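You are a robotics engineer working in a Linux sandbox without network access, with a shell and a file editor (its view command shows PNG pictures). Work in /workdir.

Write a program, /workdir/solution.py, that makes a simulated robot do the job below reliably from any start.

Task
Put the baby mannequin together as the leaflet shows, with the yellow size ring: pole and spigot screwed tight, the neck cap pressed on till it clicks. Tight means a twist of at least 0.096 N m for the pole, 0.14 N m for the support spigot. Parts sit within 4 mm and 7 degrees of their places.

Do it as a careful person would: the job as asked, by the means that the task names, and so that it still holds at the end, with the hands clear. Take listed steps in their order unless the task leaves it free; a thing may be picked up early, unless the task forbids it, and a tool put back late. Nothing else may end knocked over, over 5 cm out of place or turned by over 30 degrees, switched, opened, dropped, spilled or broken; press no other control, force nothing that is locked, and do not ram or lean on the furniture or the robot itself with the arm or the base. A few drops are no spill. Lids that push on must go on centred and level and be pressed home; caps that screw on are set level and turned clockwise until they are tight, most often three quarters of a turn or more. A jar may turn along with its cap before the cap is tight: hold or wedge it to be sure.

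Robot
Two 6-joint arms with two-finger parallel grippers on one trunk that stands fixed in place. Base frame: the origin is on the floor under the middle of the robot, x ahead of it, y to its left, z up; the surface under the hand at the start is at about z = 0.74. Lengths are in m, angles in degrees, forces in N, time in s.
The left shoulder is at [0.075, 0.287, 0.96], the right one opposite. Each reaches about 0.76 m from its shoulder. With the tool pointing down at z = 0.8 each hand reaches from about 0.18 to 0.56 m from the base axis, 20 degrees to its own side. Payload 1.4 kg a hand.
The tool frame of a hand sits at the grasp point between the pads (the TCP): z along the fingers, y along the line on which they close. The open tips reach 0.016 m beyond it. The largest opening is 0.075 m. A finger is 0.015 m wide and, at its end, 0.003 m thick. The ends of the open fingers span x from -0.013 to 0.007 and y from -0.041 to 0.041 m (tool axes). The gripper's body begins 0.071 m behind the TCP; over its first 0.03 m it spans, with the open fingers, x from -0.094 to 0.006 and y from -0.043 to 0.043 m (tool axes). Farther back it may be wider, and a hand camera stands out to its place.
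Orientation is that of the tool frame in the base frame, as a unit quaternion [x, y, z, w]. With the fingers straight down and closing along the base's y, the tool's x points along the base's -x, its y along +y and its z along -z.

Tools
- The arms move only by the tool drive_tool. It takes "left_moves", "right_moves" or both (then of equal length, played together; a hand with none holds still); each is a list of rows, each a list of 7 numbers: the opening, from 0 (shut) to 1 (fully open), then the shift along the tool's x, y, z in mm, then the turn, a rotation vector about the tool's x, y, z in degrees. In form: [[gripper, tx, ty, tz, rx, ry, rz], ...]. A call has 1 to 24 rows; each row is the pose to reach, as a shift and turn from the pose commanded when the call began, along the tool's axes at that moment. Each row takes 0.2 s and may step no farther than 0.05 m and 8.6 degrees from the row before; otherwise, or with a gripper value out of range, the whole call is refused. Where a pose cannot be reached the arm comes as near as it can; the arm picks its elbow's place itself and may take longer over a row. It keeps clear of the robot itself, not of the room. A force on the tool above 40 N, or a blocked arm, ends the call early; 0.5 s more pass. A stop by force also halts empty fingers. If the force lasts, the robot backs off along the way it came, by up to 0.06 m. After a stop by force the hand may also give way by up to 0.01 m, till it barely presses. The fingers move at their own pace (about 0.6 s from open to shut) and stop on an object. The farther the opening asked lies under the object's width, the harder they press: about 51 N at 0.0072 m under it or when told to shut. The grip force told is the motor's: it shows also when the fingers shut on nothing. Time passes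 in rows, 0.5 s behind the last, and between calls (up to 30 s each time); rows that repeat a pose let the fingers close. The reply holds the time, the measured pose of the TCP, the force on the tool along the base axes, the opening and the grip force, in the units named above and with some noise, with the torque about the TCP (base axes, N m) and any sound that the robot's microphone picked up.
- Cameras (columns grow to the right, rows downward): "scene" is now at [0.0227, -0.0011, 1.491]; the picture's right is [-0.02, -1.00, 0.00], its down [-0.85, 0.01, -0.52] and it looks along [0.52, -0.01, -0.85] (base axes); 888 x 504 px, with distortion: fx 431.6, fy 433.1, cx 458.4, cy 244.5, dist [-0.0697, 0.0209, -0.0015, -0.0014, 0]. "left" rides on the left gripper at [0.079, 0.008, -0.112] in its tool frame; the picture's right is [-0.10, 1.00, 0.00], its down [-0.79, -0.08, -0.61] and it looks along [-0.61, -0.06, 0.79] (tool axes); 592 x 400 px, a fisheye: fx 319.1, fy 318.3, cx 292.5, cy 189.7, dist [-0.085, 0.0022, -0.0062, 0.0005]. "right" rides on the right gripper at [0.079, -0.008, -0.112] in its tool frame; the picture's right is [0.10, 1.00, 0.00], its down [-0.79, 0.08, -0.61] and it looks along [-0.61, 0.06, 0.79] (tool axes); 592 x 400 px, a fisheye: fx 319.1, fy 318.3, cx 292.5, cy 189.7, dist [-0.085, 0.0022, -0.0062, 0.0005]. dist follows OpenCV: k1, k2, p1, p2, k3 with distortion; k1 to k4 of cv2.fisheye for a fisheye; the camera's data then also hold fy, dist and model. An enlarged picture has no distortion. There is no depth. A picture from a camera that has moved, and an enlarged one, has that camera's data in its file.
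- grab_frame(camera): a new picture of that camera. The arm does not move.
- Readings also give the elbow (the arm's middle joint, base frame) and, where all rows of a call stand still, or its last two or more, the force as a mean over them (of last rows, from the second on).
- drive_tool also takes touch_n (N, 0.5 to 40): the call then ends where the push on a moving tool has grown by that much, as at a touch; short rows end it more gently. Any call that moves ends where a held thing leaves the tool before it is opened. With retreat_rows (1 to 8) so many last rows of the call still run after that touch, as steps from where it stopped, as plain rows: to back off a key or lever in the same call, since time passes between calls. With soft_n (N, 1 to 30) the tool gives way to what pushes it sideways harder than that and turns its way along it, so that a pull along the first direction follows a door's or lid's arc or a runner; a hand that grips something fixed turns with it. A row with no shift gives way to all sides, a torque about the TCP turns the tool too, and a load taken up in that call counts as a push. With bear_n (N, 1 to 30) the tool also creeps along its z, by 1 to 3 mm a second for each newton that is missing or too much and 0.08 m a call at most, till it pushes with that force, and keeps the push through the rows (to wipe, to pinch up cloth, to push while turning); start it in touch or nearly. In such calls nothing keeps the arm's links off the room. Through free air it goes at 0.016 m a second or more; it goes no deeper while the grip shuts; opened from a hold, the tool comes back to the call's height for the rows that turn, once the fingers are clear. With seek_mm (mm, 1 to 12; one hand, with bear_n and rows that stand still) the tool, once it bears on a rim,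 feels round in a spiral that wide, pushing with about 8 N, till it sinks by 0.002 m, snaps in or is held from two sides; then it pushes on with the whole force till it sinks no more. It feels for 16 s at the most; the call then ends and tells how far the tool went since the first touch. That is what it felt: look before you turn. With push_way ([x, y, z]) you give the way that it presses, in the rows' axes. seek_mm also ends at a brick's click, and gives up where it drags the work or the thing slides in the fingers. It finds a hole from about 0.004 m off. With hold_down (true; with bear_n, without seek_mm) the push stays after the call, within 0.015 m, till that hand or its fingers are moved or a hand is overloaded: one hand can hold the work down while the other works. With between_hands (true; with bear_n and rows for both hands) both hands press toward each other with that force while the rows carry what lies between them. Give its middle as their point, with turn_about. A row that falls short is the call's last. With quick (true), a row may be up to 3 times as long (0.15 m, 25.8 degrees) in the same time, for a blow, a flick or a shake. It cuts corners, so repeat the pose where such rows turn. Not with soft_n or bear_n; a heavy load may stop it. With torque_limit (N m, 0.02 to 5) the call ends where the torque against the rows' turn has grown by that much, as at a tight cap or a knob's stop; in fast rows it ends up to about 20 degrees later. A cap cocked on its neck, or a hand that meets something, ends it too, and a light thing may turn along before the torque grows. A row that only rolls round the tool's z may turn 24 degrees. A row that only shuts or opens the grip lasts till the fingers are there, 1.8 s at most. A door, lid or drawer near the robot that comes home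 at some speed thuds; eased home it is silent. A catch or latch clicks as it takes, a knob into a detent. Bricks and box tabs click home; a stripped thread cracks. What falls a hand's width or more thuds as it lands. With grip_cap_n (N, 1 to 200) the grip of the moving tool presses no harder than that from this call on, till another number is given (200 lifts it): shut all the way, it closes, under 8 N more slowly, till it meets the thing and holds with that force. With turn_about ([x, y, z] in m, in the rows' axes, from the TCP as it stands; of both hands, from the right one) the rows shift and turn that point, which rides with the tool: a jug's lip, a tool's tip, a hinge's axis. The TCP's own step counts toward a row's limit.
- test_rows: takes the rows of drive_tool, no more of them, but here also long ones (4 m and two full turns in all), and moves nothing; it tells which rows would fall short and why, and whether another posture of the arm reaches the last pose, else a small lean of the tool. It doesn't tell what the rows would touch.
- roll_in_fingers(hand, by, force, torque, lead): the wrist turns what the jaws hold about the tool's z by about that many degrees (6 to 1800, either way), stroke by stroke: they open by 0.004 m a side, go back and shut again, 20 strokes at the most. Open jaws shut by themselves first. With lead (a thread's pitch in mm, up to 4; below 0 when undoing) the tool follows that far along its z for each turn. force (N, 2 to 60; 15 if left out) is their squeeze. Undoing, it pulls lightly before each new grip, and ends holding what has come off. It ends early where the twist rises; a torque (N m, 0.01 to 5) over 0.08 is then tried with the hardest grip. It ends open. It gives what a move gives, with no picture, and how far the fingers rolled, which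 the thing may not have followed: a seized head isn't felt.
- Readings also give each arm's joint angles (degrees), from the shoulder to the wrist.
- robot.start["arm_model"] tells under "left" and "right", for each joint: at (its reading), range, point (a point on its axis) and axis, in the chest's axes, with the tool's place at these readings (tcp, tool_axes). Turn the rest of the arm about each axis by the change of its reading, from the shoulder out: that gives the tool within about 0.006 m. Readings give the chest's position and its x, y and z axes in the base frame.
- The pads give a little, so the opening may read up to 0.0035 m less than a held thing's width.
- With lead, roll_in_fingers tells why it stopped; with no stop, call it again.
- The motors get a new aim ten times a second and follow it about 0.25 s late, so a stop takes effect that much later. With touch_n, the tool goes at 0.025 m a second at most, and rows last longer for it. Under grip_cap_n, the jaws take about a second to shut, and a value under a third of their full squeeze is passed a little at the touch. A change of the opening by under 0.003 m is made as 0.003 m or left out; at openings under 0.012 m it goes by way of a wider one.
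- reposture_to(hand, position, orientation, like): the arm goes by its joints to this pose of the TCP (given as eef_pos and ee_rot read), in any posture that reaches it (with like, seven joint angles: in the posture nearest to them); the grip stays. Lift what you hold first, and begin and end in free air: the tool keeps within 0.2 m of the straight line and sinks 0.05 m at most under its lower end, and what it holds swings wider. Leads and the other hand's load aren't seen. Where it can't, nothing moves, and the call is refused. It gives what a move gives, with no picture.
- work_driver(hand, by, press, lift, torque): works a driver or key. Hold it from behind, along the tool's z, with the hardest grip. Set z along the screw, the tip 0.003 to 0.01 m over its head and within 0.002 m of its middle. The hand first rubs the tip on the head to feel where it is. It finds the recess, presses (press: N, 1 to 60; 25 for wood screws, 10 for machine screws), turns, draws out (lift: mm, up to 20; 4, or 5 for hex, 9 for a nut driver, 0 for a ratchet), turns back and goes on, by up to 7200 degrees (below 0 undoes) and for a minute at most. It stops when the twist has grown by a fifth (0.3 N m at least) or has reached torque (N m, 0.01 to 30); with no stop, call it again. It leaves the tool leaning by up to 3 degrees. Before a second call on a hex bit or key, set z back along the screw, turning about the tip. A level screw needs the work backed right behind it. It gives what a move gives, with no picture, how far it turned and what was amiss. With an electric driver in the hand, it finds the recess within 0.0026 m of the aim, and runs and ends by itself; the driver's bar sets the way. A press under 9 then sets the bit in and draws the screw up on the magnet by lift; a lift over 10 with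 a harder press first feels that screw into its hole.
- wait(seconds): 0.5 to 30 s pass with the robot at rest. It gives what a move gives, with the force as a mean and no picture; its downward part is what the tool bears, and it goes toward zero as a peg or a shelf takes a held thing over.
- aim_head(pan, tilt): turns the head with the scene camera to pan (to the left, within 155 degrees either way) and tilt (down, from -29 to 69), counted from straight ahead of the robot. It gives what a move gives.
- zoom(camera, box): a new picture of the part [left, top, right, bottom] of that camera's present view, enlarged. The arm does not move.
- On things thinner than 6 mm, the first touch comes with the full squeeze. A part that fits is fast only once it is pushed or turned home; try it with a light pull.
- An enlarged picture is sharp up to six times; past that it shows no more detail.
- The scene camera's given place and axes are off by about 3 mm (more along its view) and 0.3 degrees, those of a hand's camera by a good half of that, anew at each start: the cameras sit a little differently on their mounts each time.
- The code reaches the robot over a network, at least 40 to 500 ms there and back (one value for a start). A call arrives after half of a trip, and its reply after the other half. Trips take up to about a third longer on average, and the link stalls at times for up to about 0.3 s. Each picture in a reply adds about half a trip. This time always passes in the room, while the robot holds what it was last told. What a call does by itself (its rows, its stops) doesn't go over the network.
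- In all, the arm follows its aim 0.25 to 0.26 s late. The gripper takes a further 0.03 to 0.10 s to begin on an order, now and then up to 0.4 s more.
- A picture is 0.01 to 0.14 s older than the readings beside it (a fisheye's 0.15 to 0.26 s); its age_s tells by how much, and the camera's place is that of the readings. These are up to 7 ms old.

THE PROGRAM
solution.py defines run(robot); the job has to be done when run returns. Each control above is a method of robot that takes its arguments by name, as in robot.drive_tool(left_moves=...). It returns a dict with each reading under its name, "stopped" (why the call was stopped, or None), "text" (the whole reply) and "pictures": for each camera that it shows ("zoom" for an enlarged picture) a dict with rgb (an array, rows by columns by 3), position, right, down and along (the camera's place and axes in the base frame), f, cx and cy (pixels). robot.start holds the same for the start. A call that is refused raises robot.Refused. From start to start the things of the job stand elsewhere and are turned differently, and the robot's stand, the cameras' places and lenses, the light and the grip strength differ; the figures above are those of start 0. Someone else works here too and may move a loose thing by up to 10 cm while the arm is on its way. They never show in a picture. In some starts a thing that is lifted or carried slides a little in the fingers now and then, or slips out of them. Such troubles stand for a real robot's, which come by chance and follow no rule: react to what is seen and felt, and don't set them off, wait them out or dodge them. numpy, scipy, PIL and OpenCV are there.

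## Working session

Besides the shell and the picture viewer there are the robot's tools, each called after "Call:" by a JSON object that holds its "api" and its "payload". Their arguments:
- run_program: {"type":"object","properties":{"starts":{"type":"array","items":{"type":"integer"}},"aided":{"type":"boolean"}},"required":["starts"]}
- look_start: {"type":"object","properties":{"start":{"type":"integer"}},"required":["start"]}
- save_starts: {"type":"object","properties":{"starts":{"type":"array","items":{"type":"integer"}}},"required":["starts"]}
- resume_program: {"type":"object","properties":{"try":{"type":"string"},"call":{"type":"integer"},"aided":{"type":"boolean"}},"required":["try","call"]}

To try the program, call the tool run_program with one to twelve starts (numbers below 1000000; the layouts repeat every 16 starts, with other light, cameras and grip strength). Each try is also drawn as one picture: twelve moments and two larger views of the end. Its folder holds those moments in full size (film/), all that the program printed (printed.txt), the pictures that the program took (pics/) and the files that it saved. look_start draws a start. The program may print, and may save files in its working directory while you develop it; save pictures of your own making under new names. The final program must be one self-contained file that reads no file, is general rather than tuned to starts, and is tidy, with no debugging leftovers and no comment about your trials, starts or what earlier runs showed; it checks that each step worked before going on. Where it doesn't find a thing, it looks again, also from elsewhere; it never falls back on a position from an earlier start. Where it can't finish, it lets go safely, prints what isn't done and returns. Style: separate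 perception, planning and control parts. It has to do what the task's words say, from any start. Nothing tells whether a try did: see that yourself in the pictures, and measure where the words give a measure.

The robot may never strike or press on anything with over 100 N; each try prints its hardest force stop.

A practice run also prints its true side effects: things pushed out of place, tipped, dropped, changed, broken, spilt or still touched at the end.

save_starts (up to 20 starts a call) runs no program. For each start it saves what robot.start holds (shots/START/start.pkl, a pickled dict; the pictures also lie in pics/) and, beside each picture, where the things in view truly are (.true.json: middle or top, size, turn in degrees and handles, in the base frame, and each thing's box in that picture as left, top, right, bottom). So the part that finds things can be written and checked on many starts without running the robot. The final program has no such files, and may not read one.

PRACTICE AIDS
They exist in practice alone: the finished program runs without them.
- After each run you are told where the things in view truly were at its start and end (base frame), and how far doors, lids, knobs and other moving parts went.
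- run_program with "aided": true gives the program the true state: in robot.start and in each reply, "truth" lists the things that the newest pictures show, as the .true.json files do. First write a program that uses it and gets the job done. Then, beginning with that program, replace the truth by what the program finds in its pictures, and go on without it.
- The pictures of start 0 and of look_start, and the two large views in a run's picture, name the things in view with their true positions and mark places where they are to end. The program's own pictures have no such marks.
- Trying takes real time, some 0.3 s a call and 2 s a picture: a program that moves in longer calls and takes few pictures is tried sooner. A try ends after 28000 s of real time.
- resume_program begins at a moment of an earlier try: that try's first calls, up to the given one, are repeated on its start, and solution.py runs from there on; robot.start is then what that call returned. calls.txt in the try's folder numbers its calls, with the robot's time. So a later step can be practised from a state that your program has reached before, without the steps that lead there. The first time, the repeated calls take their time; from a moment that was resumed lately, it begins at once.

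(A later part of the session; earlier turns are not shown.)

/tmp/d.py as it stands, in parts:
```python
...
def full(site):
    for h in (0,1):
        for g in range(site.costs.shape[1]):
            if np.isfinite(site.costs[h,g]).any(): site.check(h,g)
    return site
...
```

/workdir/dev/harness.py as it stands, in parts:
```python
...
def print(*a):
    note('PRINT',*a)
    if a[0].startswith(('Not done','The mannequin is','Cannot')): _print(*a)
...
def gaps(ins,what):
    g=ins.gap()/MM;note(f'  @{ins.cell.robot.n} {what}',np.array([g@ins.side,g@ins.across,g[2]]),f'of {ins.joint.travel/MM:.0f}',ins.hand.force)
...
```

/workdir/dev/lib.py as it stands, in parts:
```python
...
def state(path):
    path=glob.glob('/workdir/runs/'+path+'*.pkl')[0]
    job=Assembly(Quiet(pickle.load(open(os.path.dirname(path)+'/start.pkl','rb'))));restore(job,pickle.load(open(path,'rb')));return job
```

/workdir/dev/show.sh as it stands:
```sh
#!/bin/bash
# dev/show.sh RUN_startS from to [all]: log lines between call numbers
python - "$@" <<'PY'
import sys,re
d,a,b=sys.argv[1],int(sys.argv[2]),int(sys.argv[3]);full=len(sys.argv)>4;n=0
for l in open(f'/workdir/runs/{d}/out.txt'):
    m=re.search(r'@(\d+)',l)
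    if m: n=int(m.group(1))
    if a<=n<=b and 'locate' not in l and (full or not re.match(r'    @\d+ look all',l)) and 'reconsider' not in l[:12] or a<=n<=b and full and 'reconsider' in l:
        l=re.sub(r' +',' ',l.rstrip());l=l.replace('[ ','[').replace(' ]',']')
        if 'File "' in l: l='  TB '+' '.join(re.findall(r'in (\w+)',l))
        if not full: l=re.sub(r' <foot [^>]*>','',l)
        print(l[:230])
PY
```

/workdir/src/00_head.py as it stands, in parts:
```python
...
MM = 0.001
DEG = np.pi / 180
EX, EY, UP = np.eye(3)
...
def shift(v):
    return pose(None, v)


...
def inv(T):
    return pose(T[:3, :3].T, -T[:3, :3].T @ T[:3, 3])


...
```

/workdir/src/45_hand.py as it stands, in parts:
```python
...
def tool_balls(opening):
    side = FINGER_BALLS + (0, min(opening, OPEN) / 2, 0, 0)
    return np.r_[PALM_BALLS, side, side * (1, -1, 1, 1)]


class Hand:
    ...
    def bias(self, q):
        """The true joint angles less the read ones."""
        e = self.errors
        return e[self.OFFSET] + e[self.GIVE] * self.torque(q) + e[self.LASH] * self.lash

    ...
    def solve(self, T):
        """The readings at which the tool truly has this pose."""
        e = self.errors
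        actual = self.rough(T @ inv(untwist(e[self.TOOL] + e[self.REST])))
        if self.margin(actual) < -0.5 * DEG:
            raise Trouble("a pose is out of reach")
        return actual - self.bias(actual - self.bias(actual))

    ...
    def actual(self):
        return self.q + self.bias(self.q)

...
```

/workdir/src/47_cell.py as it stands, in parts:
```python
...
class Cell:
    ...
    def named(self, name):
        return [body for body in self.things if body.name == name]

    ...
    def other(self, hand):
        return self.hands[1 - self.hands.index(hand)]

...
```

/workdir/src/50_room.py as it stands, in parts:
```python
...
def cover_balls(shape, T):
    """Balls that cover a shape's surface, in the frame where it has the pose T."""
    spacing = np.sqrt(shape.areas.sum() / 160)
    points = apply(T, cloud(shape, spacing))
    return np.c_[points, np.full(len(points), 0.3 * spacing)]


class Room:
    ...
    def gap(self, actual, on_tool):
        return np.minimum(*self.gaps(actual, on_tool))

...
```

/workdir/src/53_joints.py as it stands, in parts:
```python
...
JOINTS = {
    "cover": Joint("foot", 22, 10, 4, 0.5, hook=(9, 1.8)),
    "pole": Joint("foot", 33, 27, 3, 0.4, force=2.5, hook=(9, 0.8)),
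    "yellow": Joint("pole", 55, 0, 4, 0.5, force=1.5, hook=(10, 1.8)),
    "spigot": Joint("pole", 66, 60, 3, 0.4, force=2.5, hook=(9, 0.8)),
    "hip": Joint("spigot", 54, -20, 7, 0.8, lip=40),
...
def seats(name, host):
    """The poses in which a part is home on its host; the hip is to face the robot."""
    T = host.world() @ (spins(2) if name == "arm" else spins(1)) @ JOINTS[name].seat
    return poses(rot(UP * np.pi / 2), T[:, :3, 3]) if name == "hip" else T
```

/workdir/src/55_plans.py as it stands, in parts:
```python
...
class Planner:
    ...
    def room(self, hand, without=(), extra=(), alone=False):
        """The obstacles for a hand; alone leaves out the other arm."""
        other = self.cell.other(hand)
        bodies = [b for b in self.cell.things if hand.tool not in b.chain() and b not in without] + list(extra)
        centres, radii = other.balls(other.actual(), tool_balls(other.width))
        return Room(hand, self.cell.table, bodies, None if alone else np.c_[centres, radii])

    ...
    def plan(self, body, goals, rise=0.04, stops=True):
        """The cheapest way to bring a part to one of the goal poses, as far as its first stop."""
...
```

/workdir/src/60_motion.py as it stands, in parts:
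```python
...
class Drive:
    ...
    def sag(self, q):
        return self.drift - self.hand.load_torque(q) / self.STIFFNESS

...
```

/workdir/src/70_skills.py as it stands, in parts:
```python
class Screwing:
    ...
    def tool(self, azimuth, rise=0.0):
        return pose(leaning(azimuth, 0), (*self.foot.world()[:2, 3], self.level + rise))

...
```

```bash
cd /workdir && sed -i 's/for k in(.left_.,.right_.,/for k in("stops so far","left_","right_",/' dev/harness.py && sed -i "s/if a<=n<=b and 'locate' not in l/if a<=n<=b and 'stops so far' not in l[:26] and 'locate' not in l/" dev/show.sh; python - <<'E'
import pickle
L=pickle.load(open('/workdir/runs/030_start49/log.pkl','rb'))
for n,k,a,r in L:
    if 'snap' in r.get('text',''): print(n,[k for k in r],r.get('heard'));print(r['text'][:200])
E
dev/show.sh 030_start49 469 650 | cut -c1-190 | grep -v -E "stroke|trimmed|width" | head -40;  dev/show.sh 030_start50 888 1010 | cut -c1-190 | grep -v -E "stroke|trimmed|width" | head -30
```

```text
1294 ['stopped', 'text', 'time', 'left_eef_pos', 'left_ee_rot', 'left_force', 'left_mean force', 'left_torque', 'left_width', 'left_finger_force', 'left_joint angles', 'left_elbow', 'right_eef_pos', 'right_ee_rot', 'right_force', 'right_mean force', 'right_torque', 'right_width', 'right_finger_force', 'right_joint angles', 'right_elbow', "left joints allow a turn about the tool's z of", 'chest position', 'chest axes', 'head pan, tilt', 'heard'] snap
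time: 2114.0
left_eef_pos: [0.4292, 0.1343, 1.1494]
left_ee_rot: [0.204, 0.88, -0.089, 0.42]
left_force: [-0.6, 0.4, 14.9]
left_mean force: [-1.03, 0.22, 14.96]
left_torque: [0.02, -0.06, -0.04]
left_
 seat True 1.17 3.16 <yellow [437 133 771] y117 t0 err [-0.1 3. 0.8] t4> <pole [437 134 795] y14 t0 err [-0.1 2.8 2.] t1>
===== spigot1 @469 sim 728 real 1224 cpu 88
plan spigot @476 cpu90 0.96 ['r w20 t35'] True [436 137 823]
plan spigot @492 cpu92 0.78 ['r w21 t34'] True [436 137 823]
 @501 hover [1.78 -1.87 3.02] of 6 [1.5 0.7 -1.3]
 @513 hover [0.62 0.67 8.39] of 6 [0.5 0.5 -1.]
 @523 hover [-0.18 0.06 7.26] of 6 [-0.2 -0.2 -1.9]
 @531 lowered [1.95 -1.81 -3.17] of 6 [-1. -0.9 4.1]
 @532 slid [-6.94 1.35 -1.82] of 6 [-2.3 -0.7 1.8]
 @533 pushed [-6.77 1.07 -3.06] of 6 [-4.3 -0.9 3.2]
 @534 pushed [-6.97 1.15 -3.12] of 6 [-4.5 0.2 3.3]
 @538 seen [0.44 -0.25 1.57] of 6 [7.3 0.9 1.4]
 @549 hover [-0.31 0.52 2.46] of 6 [1.5 0.5 -0.2]
 @562 hover [0.55 -0.71 3.97] of 6 [1.2 0. 0.]
 @576 hover [0.61 0.65 -1.24] of 6 [-2.8 1.5 -1.6]
 @578 lowered [1.3 -1.61 -3.66] of 6 [-2.9 -1.1 2.5]
PRINT The spigot: a pose is out of reach.
  TB push np solve
===== trouble @579 sim 860 real 1535 cpu 99
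 put down [-0.17 -1.45 3.46 -11.42 -0.45 -0.76]
===== spigot1 @592 sim 888 real 1597 cpu 105
plan spigot @597 cpu105 0.8 ['r w20 t48'] True [436 134 823]
plan spigot @616 cpu107 0.53 ['r w21 t48'] True [436 134 823]
 @627 hover [-2.57 -1.21 6.37] of 6 [1.5 2.4 -1.4]
 @633 hover [0.13 -0.11 3.72] of 6 [-0.7 0. -0.3]
 @635 lowered [1.83 -0.04 -3.15] of 6 [0.1 -2.2 3.]
 @636 slid [-0.28 1.56 -8.09] of 6 [-1.9 -7.4 -0.5]
 @640 seen [-0.2 1.53 -7.36] of 6 [-0.5 1.3 -0.3]
 seat True 1.84 0.43 <spigot [436 131 849] y140 t0 err [0.9 3.6 0.1] t1> <pole [436 131 795] y14 t0 err [0.2 3.7 1.] t1>
screw left 95.46 -139.54
 seat True 1.28 1.58 <yellow [459 130 771] y-47 t0 err [0.3 -0.2 1.2] t2> <pole [460 130 795] y-113 t0 err [0. -0.3 2.3] t0>
===== spigot1 @888 sim 1339 real 2323 cpu 126
plan spigot @898 cpu128 4.03 ['r w27 t36'] True [459 130 824]
plan spigot @918 cpu131 2.98 ['r w26 t31'] True [459 130 824]
 @929 hover [0.21 3.58 7.67] of 6 [0.4 0.9 -0.4]
 @937 hover [-0.8 -0.59 4.54] of 6 [-0.3 -0.7 0.8]
 @943 hover [-0.34 0.25 4.46] of 6 [0.6 2.2 -1.1]
 @946 lowered [0.53 -0.31 -5.41] of 6 [-1.7 -1.7 2.6]
PRINT The spigot: a pose is out of reach.
  TB push np solve
===== trouble @948 sim 1424 real 2444 cpu 134
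 put down [-3.13 2.99 5.2 -11.59 -3.09 -18.89]
===== spigot1 @961 sim 1451 real 2478 cpu 135
plan spigot @968 cpu136 0.99 ['r w20 t35'] True [459 129 823]
plan spigot @981 cpu138 0.02 ['r w21 t35'] True [459 129 823]
 @989 hover [4.59 -0.12 5.4] of 6 [-0.5 -0.3 -0.3]
 @994 hover [-2.45 0.25 14.05] of 6 [0.7 0.6 -0.3]
 @997 lowered [1.42 1.66 -2.85] of 6 [-2. -2.4 3.3]
 @998 drawn [-0.02 0.93 -5.47] of 6 [-0.5 0.8 1.6]
 @999 slid [0.88 -0.5 -7.67] of 6 [-2.6 -2.8 0.8]
 @1003 seen [-1.22 0.98 -5.95] of 6 [-0.8 -0.6 -1.1]
 seat True 0.63 2.02 <spigot [458 127 849] y-112 t0 err [-0.1 -0.2 1.4] t2> <pole [458 127 795] y-113 t0 err [-0.2 0.3 1.3] t0>
screw left 90.31 -139.69
```

```bash
cd /workdir && python - <<'E'
import pickle,numpy as np
np.set_printoptions(precision=2,suppress=True,linewidth=200)
out=pickle.load(open('/tmp/sag.pkl','rb'));D=np.pi/180
X=np.concatenate([x for *_,x in out if len(x)])
q,rest,peak,lead,mv,w=[X[:,1+6*i:7+6*i] for i in range(6)]
print(len(X))
for j in range(6):
    print('joint',j+1)
    edges=np.quantile(w[:,j],[0,.2,.4,.6,.8,1]) if np.ptp(w[:,j])>.05 else [-9,9]
    for a,b in zip(edges,edges[1:]):
        s=''
        for sg in (1,-1):
            m=(w[:,j]>=a)&(w[:,j]<=b)&(lead[:,j]*sg>.2*D)&(mv[:,j]*sg>2*D)&(np.abs(peak[:,j])<4*D)
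            if m.sum()>3: s+=f'   dir{sg:+d} n{m.sum():3d} peak-q {np.median(peak[m,j])/D:5.2f} iqr {np.subtract(*np.quantile(peak[m,j],[.75,.25]))/D:.2f} rest-q {np.median(rest[m,j])/D:5.2f}'
        print(f'  w {a:5.2f}..{b:5.2f}',s)
E
```

```text
1277
joint 1
  w -9.00.. 9.00    dir+1 n214 peak-q  0.41 iqr 0.27 rest-q -0.06   dir-1 n256 peak-q -0.49 iqr 0.28 rest-q -0.04
joint 2
  w  1.11.. 5.49    dir+1 n 50 peak-q  0.96 iqr 0.49 rest-q -0.50   dir-1 n150 peak-q -1.45 iqr 0.38 rest-q  0.21
  w  5.49.. 7.33    dir+1 n115 peak-q  1.11 iqr 0.42 rest-q -0.32   dir-1 n 55 peak-q -1.77 iqr 0.54 rest-q -0.19
  w  7.33.. 9.34    dir+1 n 96 peak-q  1.38 iqr 0.32 rest-q -0.20   dir-1 n116 peak-q -2.08 iqr 0.34 rest-q -0.29
  w  9.34..11.21    dir+1 n107 peak-q  1.54 iqr 0.30 rest-q  0.02   dir-1 n 72 peak-q -2.44 iqr 0.37 rest-q -0.57
  w 11.21..13.77    dir+1 n119 peak-q  1.84 iqr 0.53 rest-q  0.16   dir-1 n 56 peak-q -2.64 iqr 0.35 rest-q -0.55
joint 3
  w  0.91.. 3.99    dir+1 n 75 peak-q  0.77 iqr 0.34 rest-q -0.41   dir-1 n 34 peak-q -1.10 iqr 0.38 rest-q -0.07
  w  3.99.. 4.73    dir+1 n110 peak-q  0.88 iqr 0.42 rest-q -0.22   dir-1 n 68 peak-q -1.22 iqr 0.54 rest-q -0.24
  w  4.73.. 4.85    dir+1 n105 peak-q  0.93 iqr 0.42 rest-q -0.19   dir-1 n 98 peak-q -1.29 iqr 0.55 rest-q -0.17
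  w  4.85.. 5.21    dir+1 n 62 peak-q  0.91 iqr 0.62 rest-q -0.40   dir-1 n113 peak-q -1.52 iqr 0.75 rest-q -0.41
  w  5.21.. 5.99    dir+1 n 49 peak-q  1.05 iqr 0.56 rest-q -0.21   dir-1 n137 peak-q -1.44 iqr 0.72 rest-q -0.22
joint 4
  w -0.68.. 0.04    dir+1 n115 peak-q  1.33 iqr 0.41 rest-q -0.07   dir-1 n103 peak-q -1.29 iqr 0.40 rest-q  0.07
  w  0.04.. 0.30    dir+1 n108 peak-q  1.25 iqr 0.37 rest-q -0.11   dir-1 n108 peak-q -1.42 iqr 0.54 rest-q -0.02
  w  0.30.. 0.75    dir+1 n 86 peak-q  1.27 iqr 0.50 rest-q -0.34   dir-1 n128 peak-q -1.56 iqr 0.38 rest-q -0.15
  w  0.75.. 1.06    dir+1 n 85 peak-q  1.12 iqr 0.69 rest-q -0.37   dir-1 n 77 peak-q -1.67 iqr 0.63 rest-q -0.21
  w  1.06.. 1.35    dir+1 n 65 peak-q  1.38 iqr 0.84 rest-q -0.34   dir-1 n 70 peak-q -2.03 iqr 1.10 rest-q -0.49
joint 5
  w -0.46..-0.08    dir+1 n 57 peak-q  1.33 iqr 0.53 rest-q  0.13   dir-1 n 19 peak-q -0.89 iqr 0.63 rest-q  0.37
  w -0.08..-0.01    dir+1 n 60 peak-q  1.17 iqr 0.38 rest-q  0.07   dir-1 n 15 peak-q -1.24 iqr 0.49 rest-q  0.00
  w -0.01.. 0.01    dir+1 n 61 peak-q  1.17 iqr 0.35 rest-q  0.03   dir-1 n 44 peak-q -1.19 iqr 0.20 rest-q -0.08
  w  0.01.. 0.11    dir+1 n 23 peak-q  1.07 iqr 0.45 rest-q -0.01   dir-1 n 52 peak-q -1.17 iqr 0.37 rest-q -0.10
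  w  0.11.. 0.45    dir+1 n 24 peak-q  1.01 iqr 0.40 rest-q -0.36   dir-1 n 71 peak-q -1.17 iqr 0.67 rest-q  0.00
joint 6
  w -9.00.. 9.00    dir+1 n283 peak-q  1.17 iqr 0.30 rest-q  0.10   dir-1 n248 peak-q -1.07 iqr 0.36 rest-q  0.02
```

```bash
cd /workdir && python - <<'E'
import pickle,numpy as np
from scipy.optimize import least_squares
np.set_printoptions(precision=3,suppress=True,linewidth=200)
out=[o for o in pickle.load(open('/tmp/sag.pkl','rb')) if len(o[2])>20];D=np.pi/180
G=np.concatenate([np.full(len(x),i) for i,(*_,x) in enumerate(out)]);X=np.concatenate([x for *_,x in out])
q,rest,peak,lead,mv,w=[X[:,1+6*i:7+6*i] for i in range(6)];empty=X[:,-1]>0.05
for j in range(6):
    m=empty&(np.abs(lead[:,j])>.25*D)&(mv[:,j]*np.sign(lead[:,j])>1*D)&(np.abs(peak[:,j])<4*D)
    s,W,y,g=np.sign(lead[m,j]),w[m,j],peak[m,j]/D,G[m]
    f=lambda p:s*(p[0]+p[1]*np.abs(W))*(1+p[3:3+len(out)][g])+p[2]*W*(1+p[3+len(out):][g])
    r=least_squares(lambda p:np.r_[f(p)-y,p[3:3+len(out)]*1.0,p[3+len(out):]*.3,p[1:3]*.01],np.r_[1,np.zeros(2+2*len(out))],loss='soft_l1',f_scale=.3);p=r.x
    e=f(p)-y;print(j+1,m.sum(),p[:3],'res',round(1.48*np.median(np.abs(e)),2),'now',round(1.48*np.median(np.abs(rest[m,j]/D)),2),'scales',p[3:3+len(out)].std().round(2),'sagscale',p[3+len(out):].std().round(2))
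    m=empty&(np.abs(lead[:,j])>.25*D)&(np.abs(mv[:,j])<1*D)&(np.abs(peak[:,j])<4*D);print('   small moves rest',m.sum(),round(1.48*np.median(np.abs(rest[m,j]/D)),2),'along lead',np.median(rest[m,j]/D*np.sign(lead[m,j])).round(2))
E
```

```text
1 390 [ 0.456 -0.    -0.   ] res 0.18 now 0.17 scales 0.13 sagscale 0.0
   small moves rest 120 0.14 along lead 0.07
2 555 [ 0.549  0.136 -0.035] res 0.21 now 0.37 scales 0.06 sagscale 0.22
   small moves rest 27 0.52 along lead 0.07
3 508 [ 0.375  0.154 -0.047] res 0.34 now 0.42 scales 0.05 sagscale 0.43
   small moves rest 71 0.24 along lead 0.07
4 549 [ 1.317  0.178 -0.205] res 0.29 now 0.35 scales 0.08 sagscale 0.45
   small moves rest 32 0.28 along lead -0.03
5 291 [ 1.167 -0.143 -1.111] res 0.19 now 0.24 scales 0.12 sagscale 0.55
   small moves rest 244 0.16 along lead 0.0
6 421 [ 1.096  0.    -0.   ] res 0.22 now 0.23 scales 0.05 sagscale 0.0
   small moves rest 142 0.18 along lead -0.04
```

```bash
cd /workdir && ls runs/030_start*/state_*trouble* | sed 's/runs.030_//' | tr '\n' ' '; for s in 49:1000:1038 50:1330:1366 50:1516:1558 50:1614:1651 52:380:422 53:128:176 55:38:69; do IFS=: read a b c <<< "$s"; echo "--- $s"; dev/show.sh 030_start$a $b $c | grep -v -E "trimmed|width|While" | cut -c1-170 | head -12; done
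```

```text
start48/state_0358_trouble.pkl start48/state_0385_trouble.pkl start48/state_0397_trouble.pkl start48/state_0409_trouble.pkl start48/state_0421_trouble.pkl start48/state_0433_trouble.pkl start48/state_0445_trouble.pkl start49/state_0412_trouble.pkl start49/state_0579_trouble.pkl start49/state_1026_trouble.pkl start49/state_1038_trouble.pkl start49/state_1050_trouble.pkl start49/state_1329_trouble.pkl start49/state_1369_trouble.pkl start49/state_1381_trouble.pkl start49/state_1393_trouble.pkl start49/state_1404_trouble.pkl start49/state_1416_trouble.pkl start49/state_1428_trouble.pkl start50/state_0209_trouble.pkl start50/state_0234_trouble.pkl start50/state_0279_trouble.pkl start50/state_0425_trouble.pkl start50/state_0706_trouble.pkl start50/state_0827_trouble.pkl start50/state_0948_trouble.pkl start50/state_1354_trouble.pkl start50/state_1556_trouble.pkl start50/state_1649_trouble.pkl start50/state_1759_trouble.pkl start50/state_1932_trouble.pkl start50/state_1959_trouble.pkl start50/state_1980_trouble.pkl start50/state_2001_trouble.pkl start50/state_2022_trouble.pkl start51/state_0299_trouble.pkl start51/state_0454_trouble.pkl start51/state_0574_trouble.pkl start51/state_0829_trouble.pkl start51/state_0924_trouble.pkl start51/state_0990_trouble.pkl start51/state_1100_trouble.pkl start51/state_1200_trouble.pkl start51/state_1689_trouble.pkl start51/state_1728_trouble.pkl start51/state_1772_trouble.pkl start51/state_1840_trouble.pkl start51/state_1847_trouble.pkl start51/state_2006_trouble.pkl start51/state_2047_trouble.pkl start51/state_2085_trouble.pkl start51/state_2122_trouble.pkl start51/state_2129_trouble.pkl start51/state_2136_trouble.pkl start51/state_2143_trouble.pkl start52/state_0284_trouble.pkl start52/state_0409_trouble.pkl start52/state_0422_trouble.pkl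 start52/state_0425_trouble.pkl start52/state_0428_trouble.pkl start52/state_0432_trouble.pkl start52/state_0435_trouble.pkl start52/state_0438_trouble.pkl start53/state_0154_trouble.pkl start53/state_0393_trouble.pkl start53/state_0411_trouble.pkl start53/state_0414_trouble.pkl start53/state_0417_trouble.pkl start53/state_0420_trouble.pkl start53/state_0423_trouble.pkl start53/state_0426_trouble.pkl start54/state_0297_trouble.pkl start54/state_0384_trouble.pkl start54/state_0708_trouble.pkl start54/state_0745_trouble.pkl start54/state_0781_trouble.pkl start54/state_0817_trouble.pkl start54/state_0853_trouble.pkl start54/state_1041_trouble.pkl start54/state_1084_trouble.pkl start55/state_0057_trouble.pkl start55/state_0069_trouble.pkl start55/state_0081_trouble.pkl start55/state_0093_trouble.pkl start55/state_0105_trouble.pkl start55/state_0117_trouble.pkl start55/state_0129_trouble.pkl --- 49:1000:1038
plan arm @1004 cpu145 3.8 ['r w39 t25', 'l w49 t86'] True [430 212 1031]
 @1026 look DENIED all 0.62 l0.9 arm [0.43, 0.27] n25 d1.5/0.7 <arm [456 -242 979] y57 t76 err [-0.2 2.2 0.3] t76>
 @1026 look* DENIED all 0.62 l0.8 arm [0.4, 0.29] n25 d1.7/3.4 <arm [456 -242 979] y57 t76 err [0.3 1.8 -0.] t77>
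PRINT The arm: the arm is not where it was.
  TB hand_over confirm
===== trouble @1026 sim 1493 real 2631 cpu 148
 @1030 look DENIED all 0.61 l0.6 arm [0.41, 0.29] n24 d0.8/1.9 <arm [456 -242 979] y57 t75 err [0.6 2. -0.4] t77>
 @1030 look* DENIED all 0.61 l0.6 arm [0.4, 0.3] n25 d1.6/3.3 <arm [456 -242 979] y57 t75 err [0.7 1.9 -0.4] t77>
 @1034 look DENIED all 0.62 l0.5 arm [0.39, 0.31] n23 d1.0/2.6 <arm [456 -241 978] y56 t75 err [0.2 1.1 -0.7] t77>
 @1034 look* DENIED all 0.62 l0.5 arm [0.4, 0.36] n28 d4.7/9.1 <arm [456 -241 978] y56 t75 err [0.4 0.6 -0.7] t78>
 @1038 look DENIED all 0.62 l0.6 arm [0.39, 0.32] n24 d1.8/3.8 <arm [456 -241 977] y56 t75 err [0.1 1.2 -0.5] t77>
 @1038 look* DENIED all 0.62 l0.6 arm [0.39, 0.35] n26 d4.1/8.1 <arm [456 -241 977] y56 t75 err [0.4 0.9 -0.6] t78>
--- 50:1330:1366
plan arm @1332 cpu167 3.82 ['r w41 t30', 'l w49 t81'] True [460 208 1031]
plan arm @1354 cpu174 0.33 ['l w50 t83'] True [460 208 1031]
PRINT The arm: found no free way for the arm.
  TB mount travel_to route
===== trouble @1354 sim 2044 real 3371 cpu 204
===== arm1 @1366 sim 2143 real 3618 cpu 336
 pairings [[8.9, 7.6], [10.69, 1.82]]
--- 50:1516:1558
 seat True 2.0 1.84 <arm [439 20 997] y-96 t3 err [1.5 0.1 1.1] t2> <chest [452 131 1046] y84 t0 err [1.2 0.4 0.2] t0>
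===== neck1 @1516 sim 2400 real 4001 cpu 362
plan neck @1525 cpu363 4.9 ['r w54 t0'] False [380 -250 741]
plan neck @1544 cpu363 4.88 ['r w55 t1'] False [380 -250 741]
 put down [0.49 1.66 -0.45 0.83 -4.65 -7.92]
plan neck @1555 cpu364 1.37 ['l w54 t45'] True [455 131 1091]
PRINT The neck: found no free way for the arm.
  TB pick travel_to route
===== trouble @1556 sim 2456 real 4087 cpu 387
===== neck1 @1558 sim 2481 real 4106 cpu 387
--- 50:1614:1651
 seat True 0.41 0.29 <neck [451 132 1114] y147 t0 err [1.6 -0.3 0.5] t0> <chest [452 131 1046] y84 t0 err [1.1 0.5 0.4] t0>
===== cap1 @1614 sim 2548 real 4211 cpu 392
plan cap @1622 cpu393 5.52 ['r w24 t40'] False [380 -250 741]
plan cap @1637 cpu394 4.92 ['r w24 t40'] False [380 -250 741]
 put down [3.82 -1.94 -1.25 -5.9 -6.87 -8.54]
plan cap @1648 cpu394 1.41 ['l w24 t50'] True [452 131 1127]
PRINT The cap: found no free way for the arm.
  TB pick travel_to route
===== trouble @1649 sim 2598 real 4288 cpu 414
===== cap1 @1651 sim 2619 real 4304 cpu 414
--- 52:380:422
plan arm @387 cpu77 3.45 ['l w48 t41'] True [369 408 974]
plan arm @409 cpu81 1.57 ['l w48 t41'] True [369 408 974]
PRINT The arm: found no free way for the arm.
  TB mount travel_to route
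===== trouble @409 sim 560 real 967 cpu 118
 put down [-2.22 1.09 0.65 4.57 4.12 -5.68]
===== arm2 @422 sim 656 real 1149 cpu 185
PRINT The arm: found no free way for the arm.
  TB review travel_to route
===== trouble @422 sim 656 real 1172 cpu 207
--- 53:128:176
 seat True 0.35 0.28 <chest [399 341 989] y100 t0 err [-4.7 -2.6 -0.] t0> <waist [399 341 897] y-80 t0 err [-4.6 -3.3 0.6] t0>
===== neck1 @128 sim 171 real 343 cpu 53
plan neck @134 cpu54 6.02 ['r w54 t50'] False [350 200 741]
plan neck @154 cpu55 4.01 ['r w55 t50'] False [350 200 741]
PRINT The neck: found no free way for the arm.
  TB put_down travel_to route
===== trouble @154 sim 199 real 432 cpu 101
 put down [-3.19 3.13 1.8 15.8 -1.08 5.4]
===== neck1 @176 sim 334 real 725 cpu 205
--- 55:38:69
===== waist1 @38 sim 66 real 178 cpu 47
plan waist @45 cpu48 1.36 ['l w50 t25'] True [456 376 850]
plan waist @57 cpu48 0.02 ['l w52 t24'] True [456 376 850]
PRINT The waist: found no free way for the arm.
  TB mount travel_to route
===== trouble @57 sim 110 real 250 cpu 71
===== waist1 @69 sim 146 real 303 cpu 78
PRINT The waist: found no free way for the arm.
  TB review travel_to route
===== trouble @69 sim 146 real 317 cpu 90
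```

```bash
cd /workdir && cat > dev/rt.py <<'E'
import sys;sys.path.insert(0,'/workdir/dev')
from lib import *
def case(path):
    job=state(path);c=job.cell;hand,T=job.planner.tried[-1]
    if hand.load: T=shift(UP*(JOINTS[hand.load.name].rise))@T
    else: T=T@shift(UP*-.045)
    if '53' in path:
        T=shift(UP*.04)@job.planner.plan(hand.load,seats('neck',c.named('chest')[0]),JOINTS['neck'].rise).goal@inv(hand.load.T)
    return job,hand,hand.solve(T)+hand.bias(hand.solve(T))
CASES=['030_start50/state_1354','030_start50/state_1556','030_start50/state_1649','030_start52/state_0409','030_start53/state_0154','030_start55/state_0057','030_start51/state_1840','030_start48/state_0385']
if __name__=='__main__':
  for p in CASES:
    job,hand,goal=case(p);room=job.planner.room(hand);on=tool_balls(hand.width if hand.load else .064)
    if hand.load: on=np.r_[on,cover_balls(hand.load.shape,hand.load.T)]
    print(p,hand.name,hand.load and hand.load.name,'q',hand.actual()/DEG,'goal',goal/DEG,'gaps',np.array(room.gaps(np.array([hand.actual(),goal]),on)).T.ravel()/MM)
    way=np.linspace(hand.actual(),goal,21);print('   ',(room.gap(way,on)/MM).round(0));o=job.cell.other(hand);print('    other',o.q/DEG, (hand.tool.T[:3,3]*1e3).round(0))
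E
python dev/rt.py
```

```text
030_start50/state_1354 left arm q [ 66.34   56.682  82.301 -40.944 101.196  23.633] goal [ -8.721   5.493  89.331  59.233  36.764 -66.007] gaps [ 49.036  40.    231.545   3.33 ]
    [ 40.  40.  40.  40.  40.  32.   7.  -3. -11. -16. -21. -25. -17. -14. -11. -16.  -9.  -5.  -3.  -3.   3.]
    other [-62.338   4.199  95.973  77.86   89.71   -0.034] [ 371. -316.  893.]
030_start50/state_1556 left None q [-62.434   5.074  95.675  84.119  90.724  -0.313] goal [62.214 52.608 80.68   2.536 90.615  1.9  ] gaps [241.911  40.     43.109  20.297]
    [ 40.  40.  40.  40.  40.  40.  40.  40.  40.  18.  -5. -15. -15. -37. -38. -35. -41. -15.  31.  31.  20.]
    other [-62.361   3.6    96.585  77.721  90.096  -0.558] [187. 506. 999.]
030_start50/state_1649 left None q [-62.      4.994  96.352  83.677  90.599  -0.136] goal [61.99  50.599 88.627 -8.401 90.368  1.469] gaps [239.821  40.     41.668  38.398]
    [ 40.  40.  40.  40.  40.  40.  40.  40.  40.  15.  -7. -22. -26. -39. -40. -35. -33. -20.  28.  40.  38.]
    other [-62.592   3.296  96.524  77.763  90.08   -0.133] [189. 504. 997.]
030_start52/state_0409 left arm q [ 60.528  71.33   45.229  23.003  84.404 -49.346] goal [-48.548  -5.31  119.172  46.366  51.612 107.186] gaps [ 17.714  34.116 174.664   4.065]
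    [ 18.  28.  27.  40.  -3.  -2.  40.  40.  40.  30.  13.  10.  -6. -18. -17. -11. -10.  -3.  -3.  -3.   4.]
    other [-61.922   3.92   96.012  77.951  90.103   0.318] [ 378. -263.  796.]
030_start53/state_0154 right neck q [ 13.899  69.234  52.676  11.93   74.188 -13.787] goal [62.035 46.906 92.69  -8.738 90.44   1.8  ] gaps [23.685 16.29  38.992 38.994]
    [ 16.   3. -15. -18.  -5.   2.   2.  11.  19.  21.  22.  13.   2.   2.   9.  25.  26.  27.  33.  38.  39.]
    other [-62.3     4.521  95.728  78.26   89.894  -0.02 ] [ 698. -121.  790.]
030_start55/state_0057 left waist q [-10.043  60.195  42.979  53.59   87.201  -6.501] goal [-10.357  16.146  86.409  52.977  90.208  -0.423] gaps [ 23.861  29.574 148.542  14.282]
    [24. 24. 18. 12.  6. -1. -5. -5. -3. -5. -5. -2. -6. -5. -4. -4.  0.  4.  8. 11. 14.]
    other [-62.08    3.946  96.27   77.853  90.09   -0.269] [603. 395. 860.]
030_start51/state_1840 left None q [-60.483   4.668  95.313  79.508  89.321   1.488] goal [ 42.766  47.45   93.837  -5.668  64.902 -22.265] gaps [241.37   40.     40.356  19.795]
    [ 40.  40.  40.  40.  40.  40.  40.  40.  40.  15.  -9. -23. -29. -37. -40. -36. -40. -36. -36.   1.  20.]
    other [-61.815   3.434  95.697  78.259  89.906  -0.311] [186. 519. 999.]
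030_start48/state_0385 right yellow q [39.705 43.115 82.705 48.88  89.923 24.286] goal [38.949 38.434 80.928 56.455 93.486 53.563] gaps [56.168 -0.846 96.661 10.037]
    [-1. -1. -1. -1. -1. -1. -1. -1. -1. -1. -1.  0.  2.  3.  3.  4.  5.  6.  7.  9. 10.]
    other [-61.868   3.838  95.856  78.211  89.905   0.025] [391. -21. 818.]
```

```bash
cd /workdir && for s in 52:165:354 54:158:362; do IFS=: read a b c <<< "$s"; echo "--- $s"; dev/show.sh 030_start$a $b $c | grep -v -E "trimmed|width|While|TB|hover" | cut -c1-150 | head -50; done
```

```text
--- 52:165:354
 seat True 0.23 0.22 <chest [399 346 989] y-82 t0 err [-1.8 -2.3 0.3] t0> <waist [399 346 897] y-81 t0 err [-2.4 -2.6 0.9] t0>
===== arm1 @165 sim 213 real 362 cpu 48
 pairings [[6.11, 0.73], [8.53, 3.71]]
plan arm @171 cpu50 0.73 ['r w49 t30'] True [407 268 975]
plan arm @183 cpu53 0.26 ['r w49 t28'] True [407 268 975]
 @201 lowered [2.02 0.05 -3.17] of 31 [-1.8 -0.4 2.3]
 @202 drawn [-1.06 0.61 -6.41] of 31 [3. 2.9 1.1]
 @203 drawn [-3.56 0.73 -6.68] of 31 [-5.6 -2.7 2.5]
 @207 stirred [2.34 0.76 -23.61] of 31 [4.7 3.6 -0.1]
 @208 slid [1.14 0. -27.5] of 31 [-4.7 -5.4 2.7]
 @209 pushed [1.31 0.45 -28.62] of 31 [-2.5 -2.5 3.9]
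 @213 seen [0.06 -0.68 -26.42] of 31 [-2.3 -1.8 1.1]
 @237 lowered [1.92 0.87 -0.65] of 31 [-1.3 -2.4 2.6]
 @238 drawn [-2.42 0.4 -1.92] of 31 [-5.3 -2.9 1.3]
 @239 drawn [-11.99 4.63 -1.4] of 31 [-4.7 -1.7 1.9]
 @242 stirred [-8.81 4.76 -0.63] of 31 [-0.4 -0.6 2.2]
 @243 stirred [-9.35 4.5 -1.26] of 31 [1.2 -0.1 0.8]
 @276 lowered [3.59 -0.48 1.85] of 31 [-4.3 -5.3 3.8]
 @277 drawn [-4.32 3.57 -5.11] of 31 [-5. -2.9 0.7]
 @281 stirred [-2.32 3.64 -3.98] of 31 [3.5 2. 1.3]
 @282 stirred [-3.47 3.32 -4.48] of 31 [4.3 3.9 2.6]
PRINT The arm: the arm does not go on.
===== trouble @284 sim 388 real 670 cpu 59
 put down [-0.24 -0.42 -3.01 3.6 -7.78 0.83]
===== arm1 @297 sim 417 real 711 cpu 64
 @302 look DENIED all 0.24 hip [0.28] n29 d1.9/1.0 <hip [394 338 807] y-71 t0 err [2.5 -0.8 0.6] t0>
 @302 look* all 0.56 hip [0.57] n64 d5.6/9.5 <hip [394 338 807] y-71 t0 err [-1.5 -2.4 0.7] t1>
 @302 look DENIED all 0.23 arm [0.23] n17 d5.1/2.5 <arm [385 -387 762] y150 t67 err [1. -4.1 -1.3] t67>
 @302 look* all 0.86 arm [0.86] n65 d5.3/1.7 <arm [385 -387 762] y150 t67 err [0.7 -6.1 -2.1] t67>
 pairings [[6.11, 0.29], [9.42, 3.73]]
plan arm @302 cpu67 0.29 ['r w49 t16'] True [417 262 974]
plan arm @315 cpu69 0.31 ['r w49 t17'] True [417 262 974]
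 @343 lowered [1.27 -0.02 -4.46] of 31 [-1.5 -1.8 1.]
 @344 drawn [-3.4 1.5 -8.74] of 31 [1.1 1.2 1.6]
 @345 slid [-0.39 -2.3 -28.34] of 31 [0.2 -0.9 4.8]
 @346 pushed [0.66 -1.24 -32.] of 31 [1.7 3.2 1.9]
 @350 seen [0.03 -0.55 -30.09] of 31 [-0.1 0.6 -0.6]
 seat True 2.09 1.78 <arm [428 230 940] y-72 t3 err [-0.4 -1.2 0.8] t2> <chest [394 337 989] y-72 t0 err [-1.1 -1.7 -0.1] t0>
===== arm2 @354 sim 478 real 822 cpu 71
--- 54:158:362
 seat True 1.13 0.62 <chest [388 368 989] y93 t0 err [2.2 -0.6 0.2] t0> <waist [388 368 897] y93 t0 err [2.1 -1.5 0.7] t1>
===== arm1 @158 sim 187 real 326 cpu 45
 pairings [[3.91, 5.17], [40.0, 40.0]]
plan arm @164 cpu47 3.91 ['r w42 t24', 'l w49 t139'] True [394 291 974]
plan arm @177 cpu50 3.73 ['r w43 t24', 'l w49 t139'] True [394 291 974]
plan arm @199 cpu52 0.61 ['l w50 t96'] True [394 291 974]
 @229 lowered [2.35 -0.5 -4.4] of 31 [-1.4 0.5 1.3]
 @231 drawn [-2.24 -0.99 -5.62] of 31 [-0.1 -0.9 1.8]
 @232 drawn [-6.88 -0.92 -5.62] of 31 [-3.5 -0.1 0.4]
 @235 stirred [-5.08 -0.51 -10.47] of 31 [2.3 -1.5 3.1]
 @236 slid [-0.8 -0.66 -13.21] of 31 [-1.3 -3.3 10.5]
 @237 pushed [-1.89 -1.82 -14.3] of 31 [-3.9 -2.7 13.]
 @238 pushed [-2.12 -1.98 -14.91] of 31 [-5.3 -2.8 13.3]
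 @242 seen [1.37 -1.91 -13.84] of 31 [-1.4 -1.6 3.]
 @259 lowered [-0.27 -0.11 3.66] of 31 [-3.5 0.2 6.]
 @261 drawn [-9.22 -0.83 2.51] of 31 [1.9 -1.8 4.6]
 @264 stirred [-10.92 -0.87 2.24] of 31 [2. -2.2 4.9]
 @265 stirred [-11.5 -1.15 1.64] of 31 [-2.4 -0.4 2.6]
 @291 lowered [0.24 -0.79 3.75] of 31 [-3.7 -0.6 6.5]
 @292 drawn [-7.16 0.23 2.67] of 31 [1.6 -1.7 2.7]
 @295 stirred [-7.53 0.49 2.16] of 31 [2.7 -0.9 4.8]
 @296 stirred [-8.45 0.39 1.4] of 31 [-1.8 -1.4 4.7]
PRINT The arm: the arm does not go on.
===== trouble @297 sim 402 real 701 cpu 57
 put down [0.96 -2.75 -0.38 1. 4.78 1.93]
===== arm1 @311 sim 434 real 748 cpu 63
 pairings [[2.42, 40.0], [40.0, 40.0]]
plan arm @316 cpu66 2.42 ['l w48 t33'] True [398 293 974]
plan arm @320 cpu68 2.54 ['l w45 t34'] True [398 293 974]
plan arm @332 cpu71 1.13 ['l w44 t34'] True [398 293 974]
 @351 lowered [1.4 -0.02 -3.43] of 31 [-1.7 -0.5 2.7]
 @353 drawn [-2.24 1.07 -9.95] of 31 [1.6 -2.4 0.]
 @354 slid [-1.74 0.36 -31.98] of 31 [1.6 -0.7 2.6]
 @358 seen [-1.35 -1.48 -31.91] of 31 [1.1 -1.1 0.5]
 seat True 2.62 1.38 <arm [400 256 940] y-85 t3 err [1.3 -0.2 0.3] t1> <chest [389 368 989] y95 t0 err [1.9 -0.8 0.6] t0>
===== arm2 @362 sim 493 real 850 cpu 73
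```

```bash
cd /workdir && for s in 51:1669:1897 50:119:283; do IFS=: read a b c <<< "$s"; echo "--- $s"; dev/show.sh 030_start$a $b $c | grep -v -E "While|hover|lowered|drawn" | cut -c1-170 | head -52; done
```

```text
--- 51:1669:1897
 seat True 1.8 1.81 <arm [474 286 997] y92 t3 err [0.7 -0.7 1.4] t2> <chest [478 174 1046] y-88 t0 err [-0.9 -1.2 0.4] t0>
===== neck1 @1669 sim 2693 real 4481 cpu 210
plan neck @1675 cpu221 inf [] False False
 @1689 look DENIED all 0.38 r2.5 neck [0.06, 0.0] n6 d15.9/0.2 <neck [720 -35 761] y94 t0 err [-23.6 -60.2 1.1] t0>
 @1689 look* DENIED all 0.42 r2.8 neck [0.15, 0.0] n17 d28.6/1.3 <neck [720 -35 761] y94 t0 err [-13.2 -17.2 2.8] t0>
PRINT The neck: the neck is not where it was.
  TB fetch confirm
===== trouble @1689 sim 2746 real 4562 cpu 232
===== neck1 @1694 sim 2759 real 4571 cpu 232
 @1699 look DENIED all 0.00 neck [0.0] n0 d1.3/0.0 <neck [720 -35 761] y94 t0 err [-22.1 -43.3 1.2] t0>
 @1699 look* DENIED all 0.03 neck [0.03] n2 d8.4/1.1 <neck [720 -35 761] y94 t0 err [-20.4 -52.8 1.2] t0>
 @1712 look DENIED all 0.01 neck [0.01] n1 d3.1/0.1 <neck [720 -35 761] y94 t0 err [-20.7 -47.4 1.2] t0>
 @1712 look* DENIED all 0.01 neck [0.01] n1 d6.9/0.4 <neck [720 -35 761] y94 t0 err [-19. -50.9 1.2] t0>
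stray <neck [720 -35 761] y94 t0 err [-21.4 -44.4 1.2] t0>
 seek 1 ['<neck [720 -35 761] y94 t0 err [-0.7 -2.9 0.5] t0>']
plan neck @1712 cpu237 inf [] False False
 @1728 look DENIED all 0.25 r2.7 neck [0.12, 0.03] n18 d7.1/1.5 <neck [689 13 761] y86 t0 err [-24.7 -12.2 1.5] t0>
 @1728 look* all 0.47 r2.0 neck [0.82, 0.18] n118 d30.7/8.4 <neck [689 13 761] y86 t0 err [-3. -2.6 0.2] t0>
plan neck @1728 cpu256 inf [] False False
PRINT The neck: found no way to handle the neck.
  TB do fetch
===== trouble @1728 sim 2803 real 4674 cpu 270
===== neck1 @1733 sim 2848 real 4714 cpu 272
 @1738 look DENIED all 0.00 holder [0.0] n0 d0.0/0.0 <holder [120 -483 1067] y-142 t11 err [398.5 391.1 -249.4] t0>
 @1738 look* DENIED all 0.00 holder [0.0] n0 d0.5/0.2 <holder [120 -483 1067] y-142 t11 err [398.9 390.8 -249.4] t0>
 @1738 look DENIED all 0.00 cap [0.0] n0 d0.0/0.0 <cap [279 -322 753] y-74 t0 err [38.7 57.4 0.8] t1>
 @1738 look* DENIED all 0.00 cap [0.0] n0 d0.5/0.0 <cap [279 -322 753] y-74 t0 err [38.7 57.9 0.8] t1>
 @1738 look DENIED all 0.00 blue [0.0] n0 d0.0/0.0 <blue [422 -140 749] y-90 t0 err [-2.2 -1.9 0.1] t0>
 @1738 look* DENIED all 0.00 blue [0.0] n0 d0.2/0.0 <blue [422 -140 749] y-90 t0 err [-2.3 -1.7 0.1] t0>
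 @1751 look DENIED all 0.00 holder [0.0] n0 d0.0/0.0 <holder [120 -483 1067] y-142 t11 err [398.5 391.1 -249.4] t0>
 @1751 look* DENIED all 0.00 holder [0.0] n0 d0.8/0.5 <holder [120 -483 1067] y-142 t11 err [397.8 390.5 -249.4] t0>
 @1751 look DENIED all 0.00 cap [0.0] n0 d0.0/0.0 <cap [279 -322 753] y-74 t0 err [38.7 57.4 0.8] t1>
 @1751 look* DENIED all 0.00 cap [0.0] n0 d1.0/0.0 <cap [279 -322 753] y-74 t0 err [39.3 58.2 0.8] t1>
 @1751 look DENIED all 0.00 blue [0.0] n0 d0.0/0.0 <blue [422 -140 749] y-90 t0 err [-2.2 -1.9 0.1] t0>
 @1751 look* DENIED all 0.00 blue [0.0] n0 d0.4/0.0 <blue [422 -140 749] y-90 t0 err [-2.2 -2.2 0.1] t0>
stray <holder [120 -483 1067] y-142 t11 err [398.5 391.1 -249.4] t0>
stray <cap [279 -322 753] y-74 t0 err [38.7 57.4 0.8] t1>
stray <blue [422 -140 749] y-90 t0 err [-2.2 -1.9 0.1] t0>
 seek 1 ['<cap [279 -322 753] y-74 t0 err [-3.8 -1.6 0.5] t0>', '<blue [422 -140 749] y-90 t0 err [-97.2 -17.7 0.] t0>']
plan neck @1751 cpu280 inf [] False False
 @1772 look DENIED all 0.17 r2.3 neck [0.13, 0.03] n18 d5.9/3.2 <neck [657 50 761] y58 t0 err [-34.6 -16.1 2.] t0>
 @1772 look* DENIED all 0.27 r2.5 neck [0.36, 0.04] n43 d26.2/0.7 <neck [657 50 761] y58 t0 err [-14.4 -7.5 1.9] t0>
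PRINT The neck: the neck is not where it was.
  TB fetch confirm
===== trouble @1772 sim 2903 real 4800 cpu 286
===== neck1 @1777 sim 2916 real 4812 cpu 286
 @1782 look DENIED all 0.06 neck [0.06] n3 d4.4/0.1 <neck [657 50 761] y58 t0 err [-32.4 -23.2 1.2] t0>
 @1782 look* DENIED all 0.06 neck [0.06] n3 d4.6/1.4 <neck [657 50 761] y58 t0 err [-32.5 -23.9 1.2] t0>
 @1795 look DENIED all 0.04 neck [0.04] n3 d5.4/0.2 <neck [657 50 761] y58 t0 err [-31.6 -23.8 1.2] t0>
 @1795 look* DENIED all 0.05 neck [0.05] n4 d4.9/0.8 <neck [657 50 761] y58 t0 err [-32.2 -23.9 1.2] t0>
stray <neck [657 50 761] y58 t0 err [-36.5 -21.6 1.1] t0>
 seek 1 ['<neck [657 50 761] y58 t0 err [-0.4 -2.3 0.5] t0>']
--- 50:119:283
 seat True 0.91 1.25 <cover [465 129 756] y-90 t0 err [0.8 -0.5 1.1] t1>
===== pole1 @119 sim 186 real 332 cpu 46
plan pole @127 cpu47 0.52 ['l w18 t19'] True [465 129 767]
 trimmed [-0.33 0.56 -0.61 3.58 12.8 0.49]
 width 17.1 18.0 56.4
plan pole @145 cpu50 0.03 ['l w19 t19'] True [465 129 767]
PRINT The pole: the pole does not go on.
  TB do run
===== trouble @209 sim 308 real 516 cpu 55
 put down [1.26 2.25 -0.37 2.08 0.03 -4.95]
===== pole1 @223 sim 339 real 555 cpu 58
plan pole @230 cpu58 0.62 ['l w18 t30'] True [465 129 767]
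 @234 look DENIED all 0.51 l0.2 pole [0.03, 0.03] n2 d1.6/1.2 <pole [593 201 749] y179 t90 err [-35.8 72.5 0.5] t90>
 @234 look* DENIED all 0.52 l0.2 pole [0.03, 0.05] n2 d8.6/7.2 <pole [593 201 749] y179 t90 err [-30.6 77.2 6.7] t89>
PRINT The pole: the pole is not where it was.
  TB fetch confirm
===== trouble @234 sim 348 real 573 cpu 61
===== pole1 @237 sim 359 real 581 cpu 62
 @244 look DENIED all 0.00 pole [0.0] n0 d0.0/0.0 <pole [593 201 749] y179 t90 err [-36.4 71. -0.] t90>
 @244 look* DENIED all 0.00 pole [0.0] n0 d0.2/0.0 <pole [593 201 749] y179 t90 err [-36.5 71. -0.1] t90>
 @257 look DENIED all 0.00 pole [0.0] n0 d0.0/0.0 <pole [593 201 749] y179 t90 err [-36.4 71. -0.] t90>
 @257 look* DENIED all 0.00 pole [0.0] n0 d0.1/0.2 <pole [593 201 749] y179 t90 err [-36.3 71.1 0.1] t90>
stray <pole [593 201 749] y179 t90 err [-36.4 71. -0.] t90>
 seek 1 ['<pole [593 201 749] y179 t90 err [-0.3 1.2 2.4] t97>']
plan pole @257 cpu64 5.23 ['l w18 t15'] False [433 -68 749]
 trimmed [-1.39 -0.27 -3.06 0.65 -1.85 2.14]
 width 16.8 18.0 56.3
plan pole @278 cpu68 4.16 ['l w19 t18'] False [433 -68 749]
 HEARD stopped in row 24 (left hand): the held thing left the tool; the commanded pose is now the measured one
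PRINT The pole: the pole has slipped out of the fingers.
  TB travel_to steps rows
===== trouble @279 sim 403 real 648 cpu 68
===== pole1 @283 sim 412 real 656 cpu 69
 seek 1 []
 seek 2 ['<pole [477 10 749] y97 t90 err [0.8 0.4 3.2] t99>']
```

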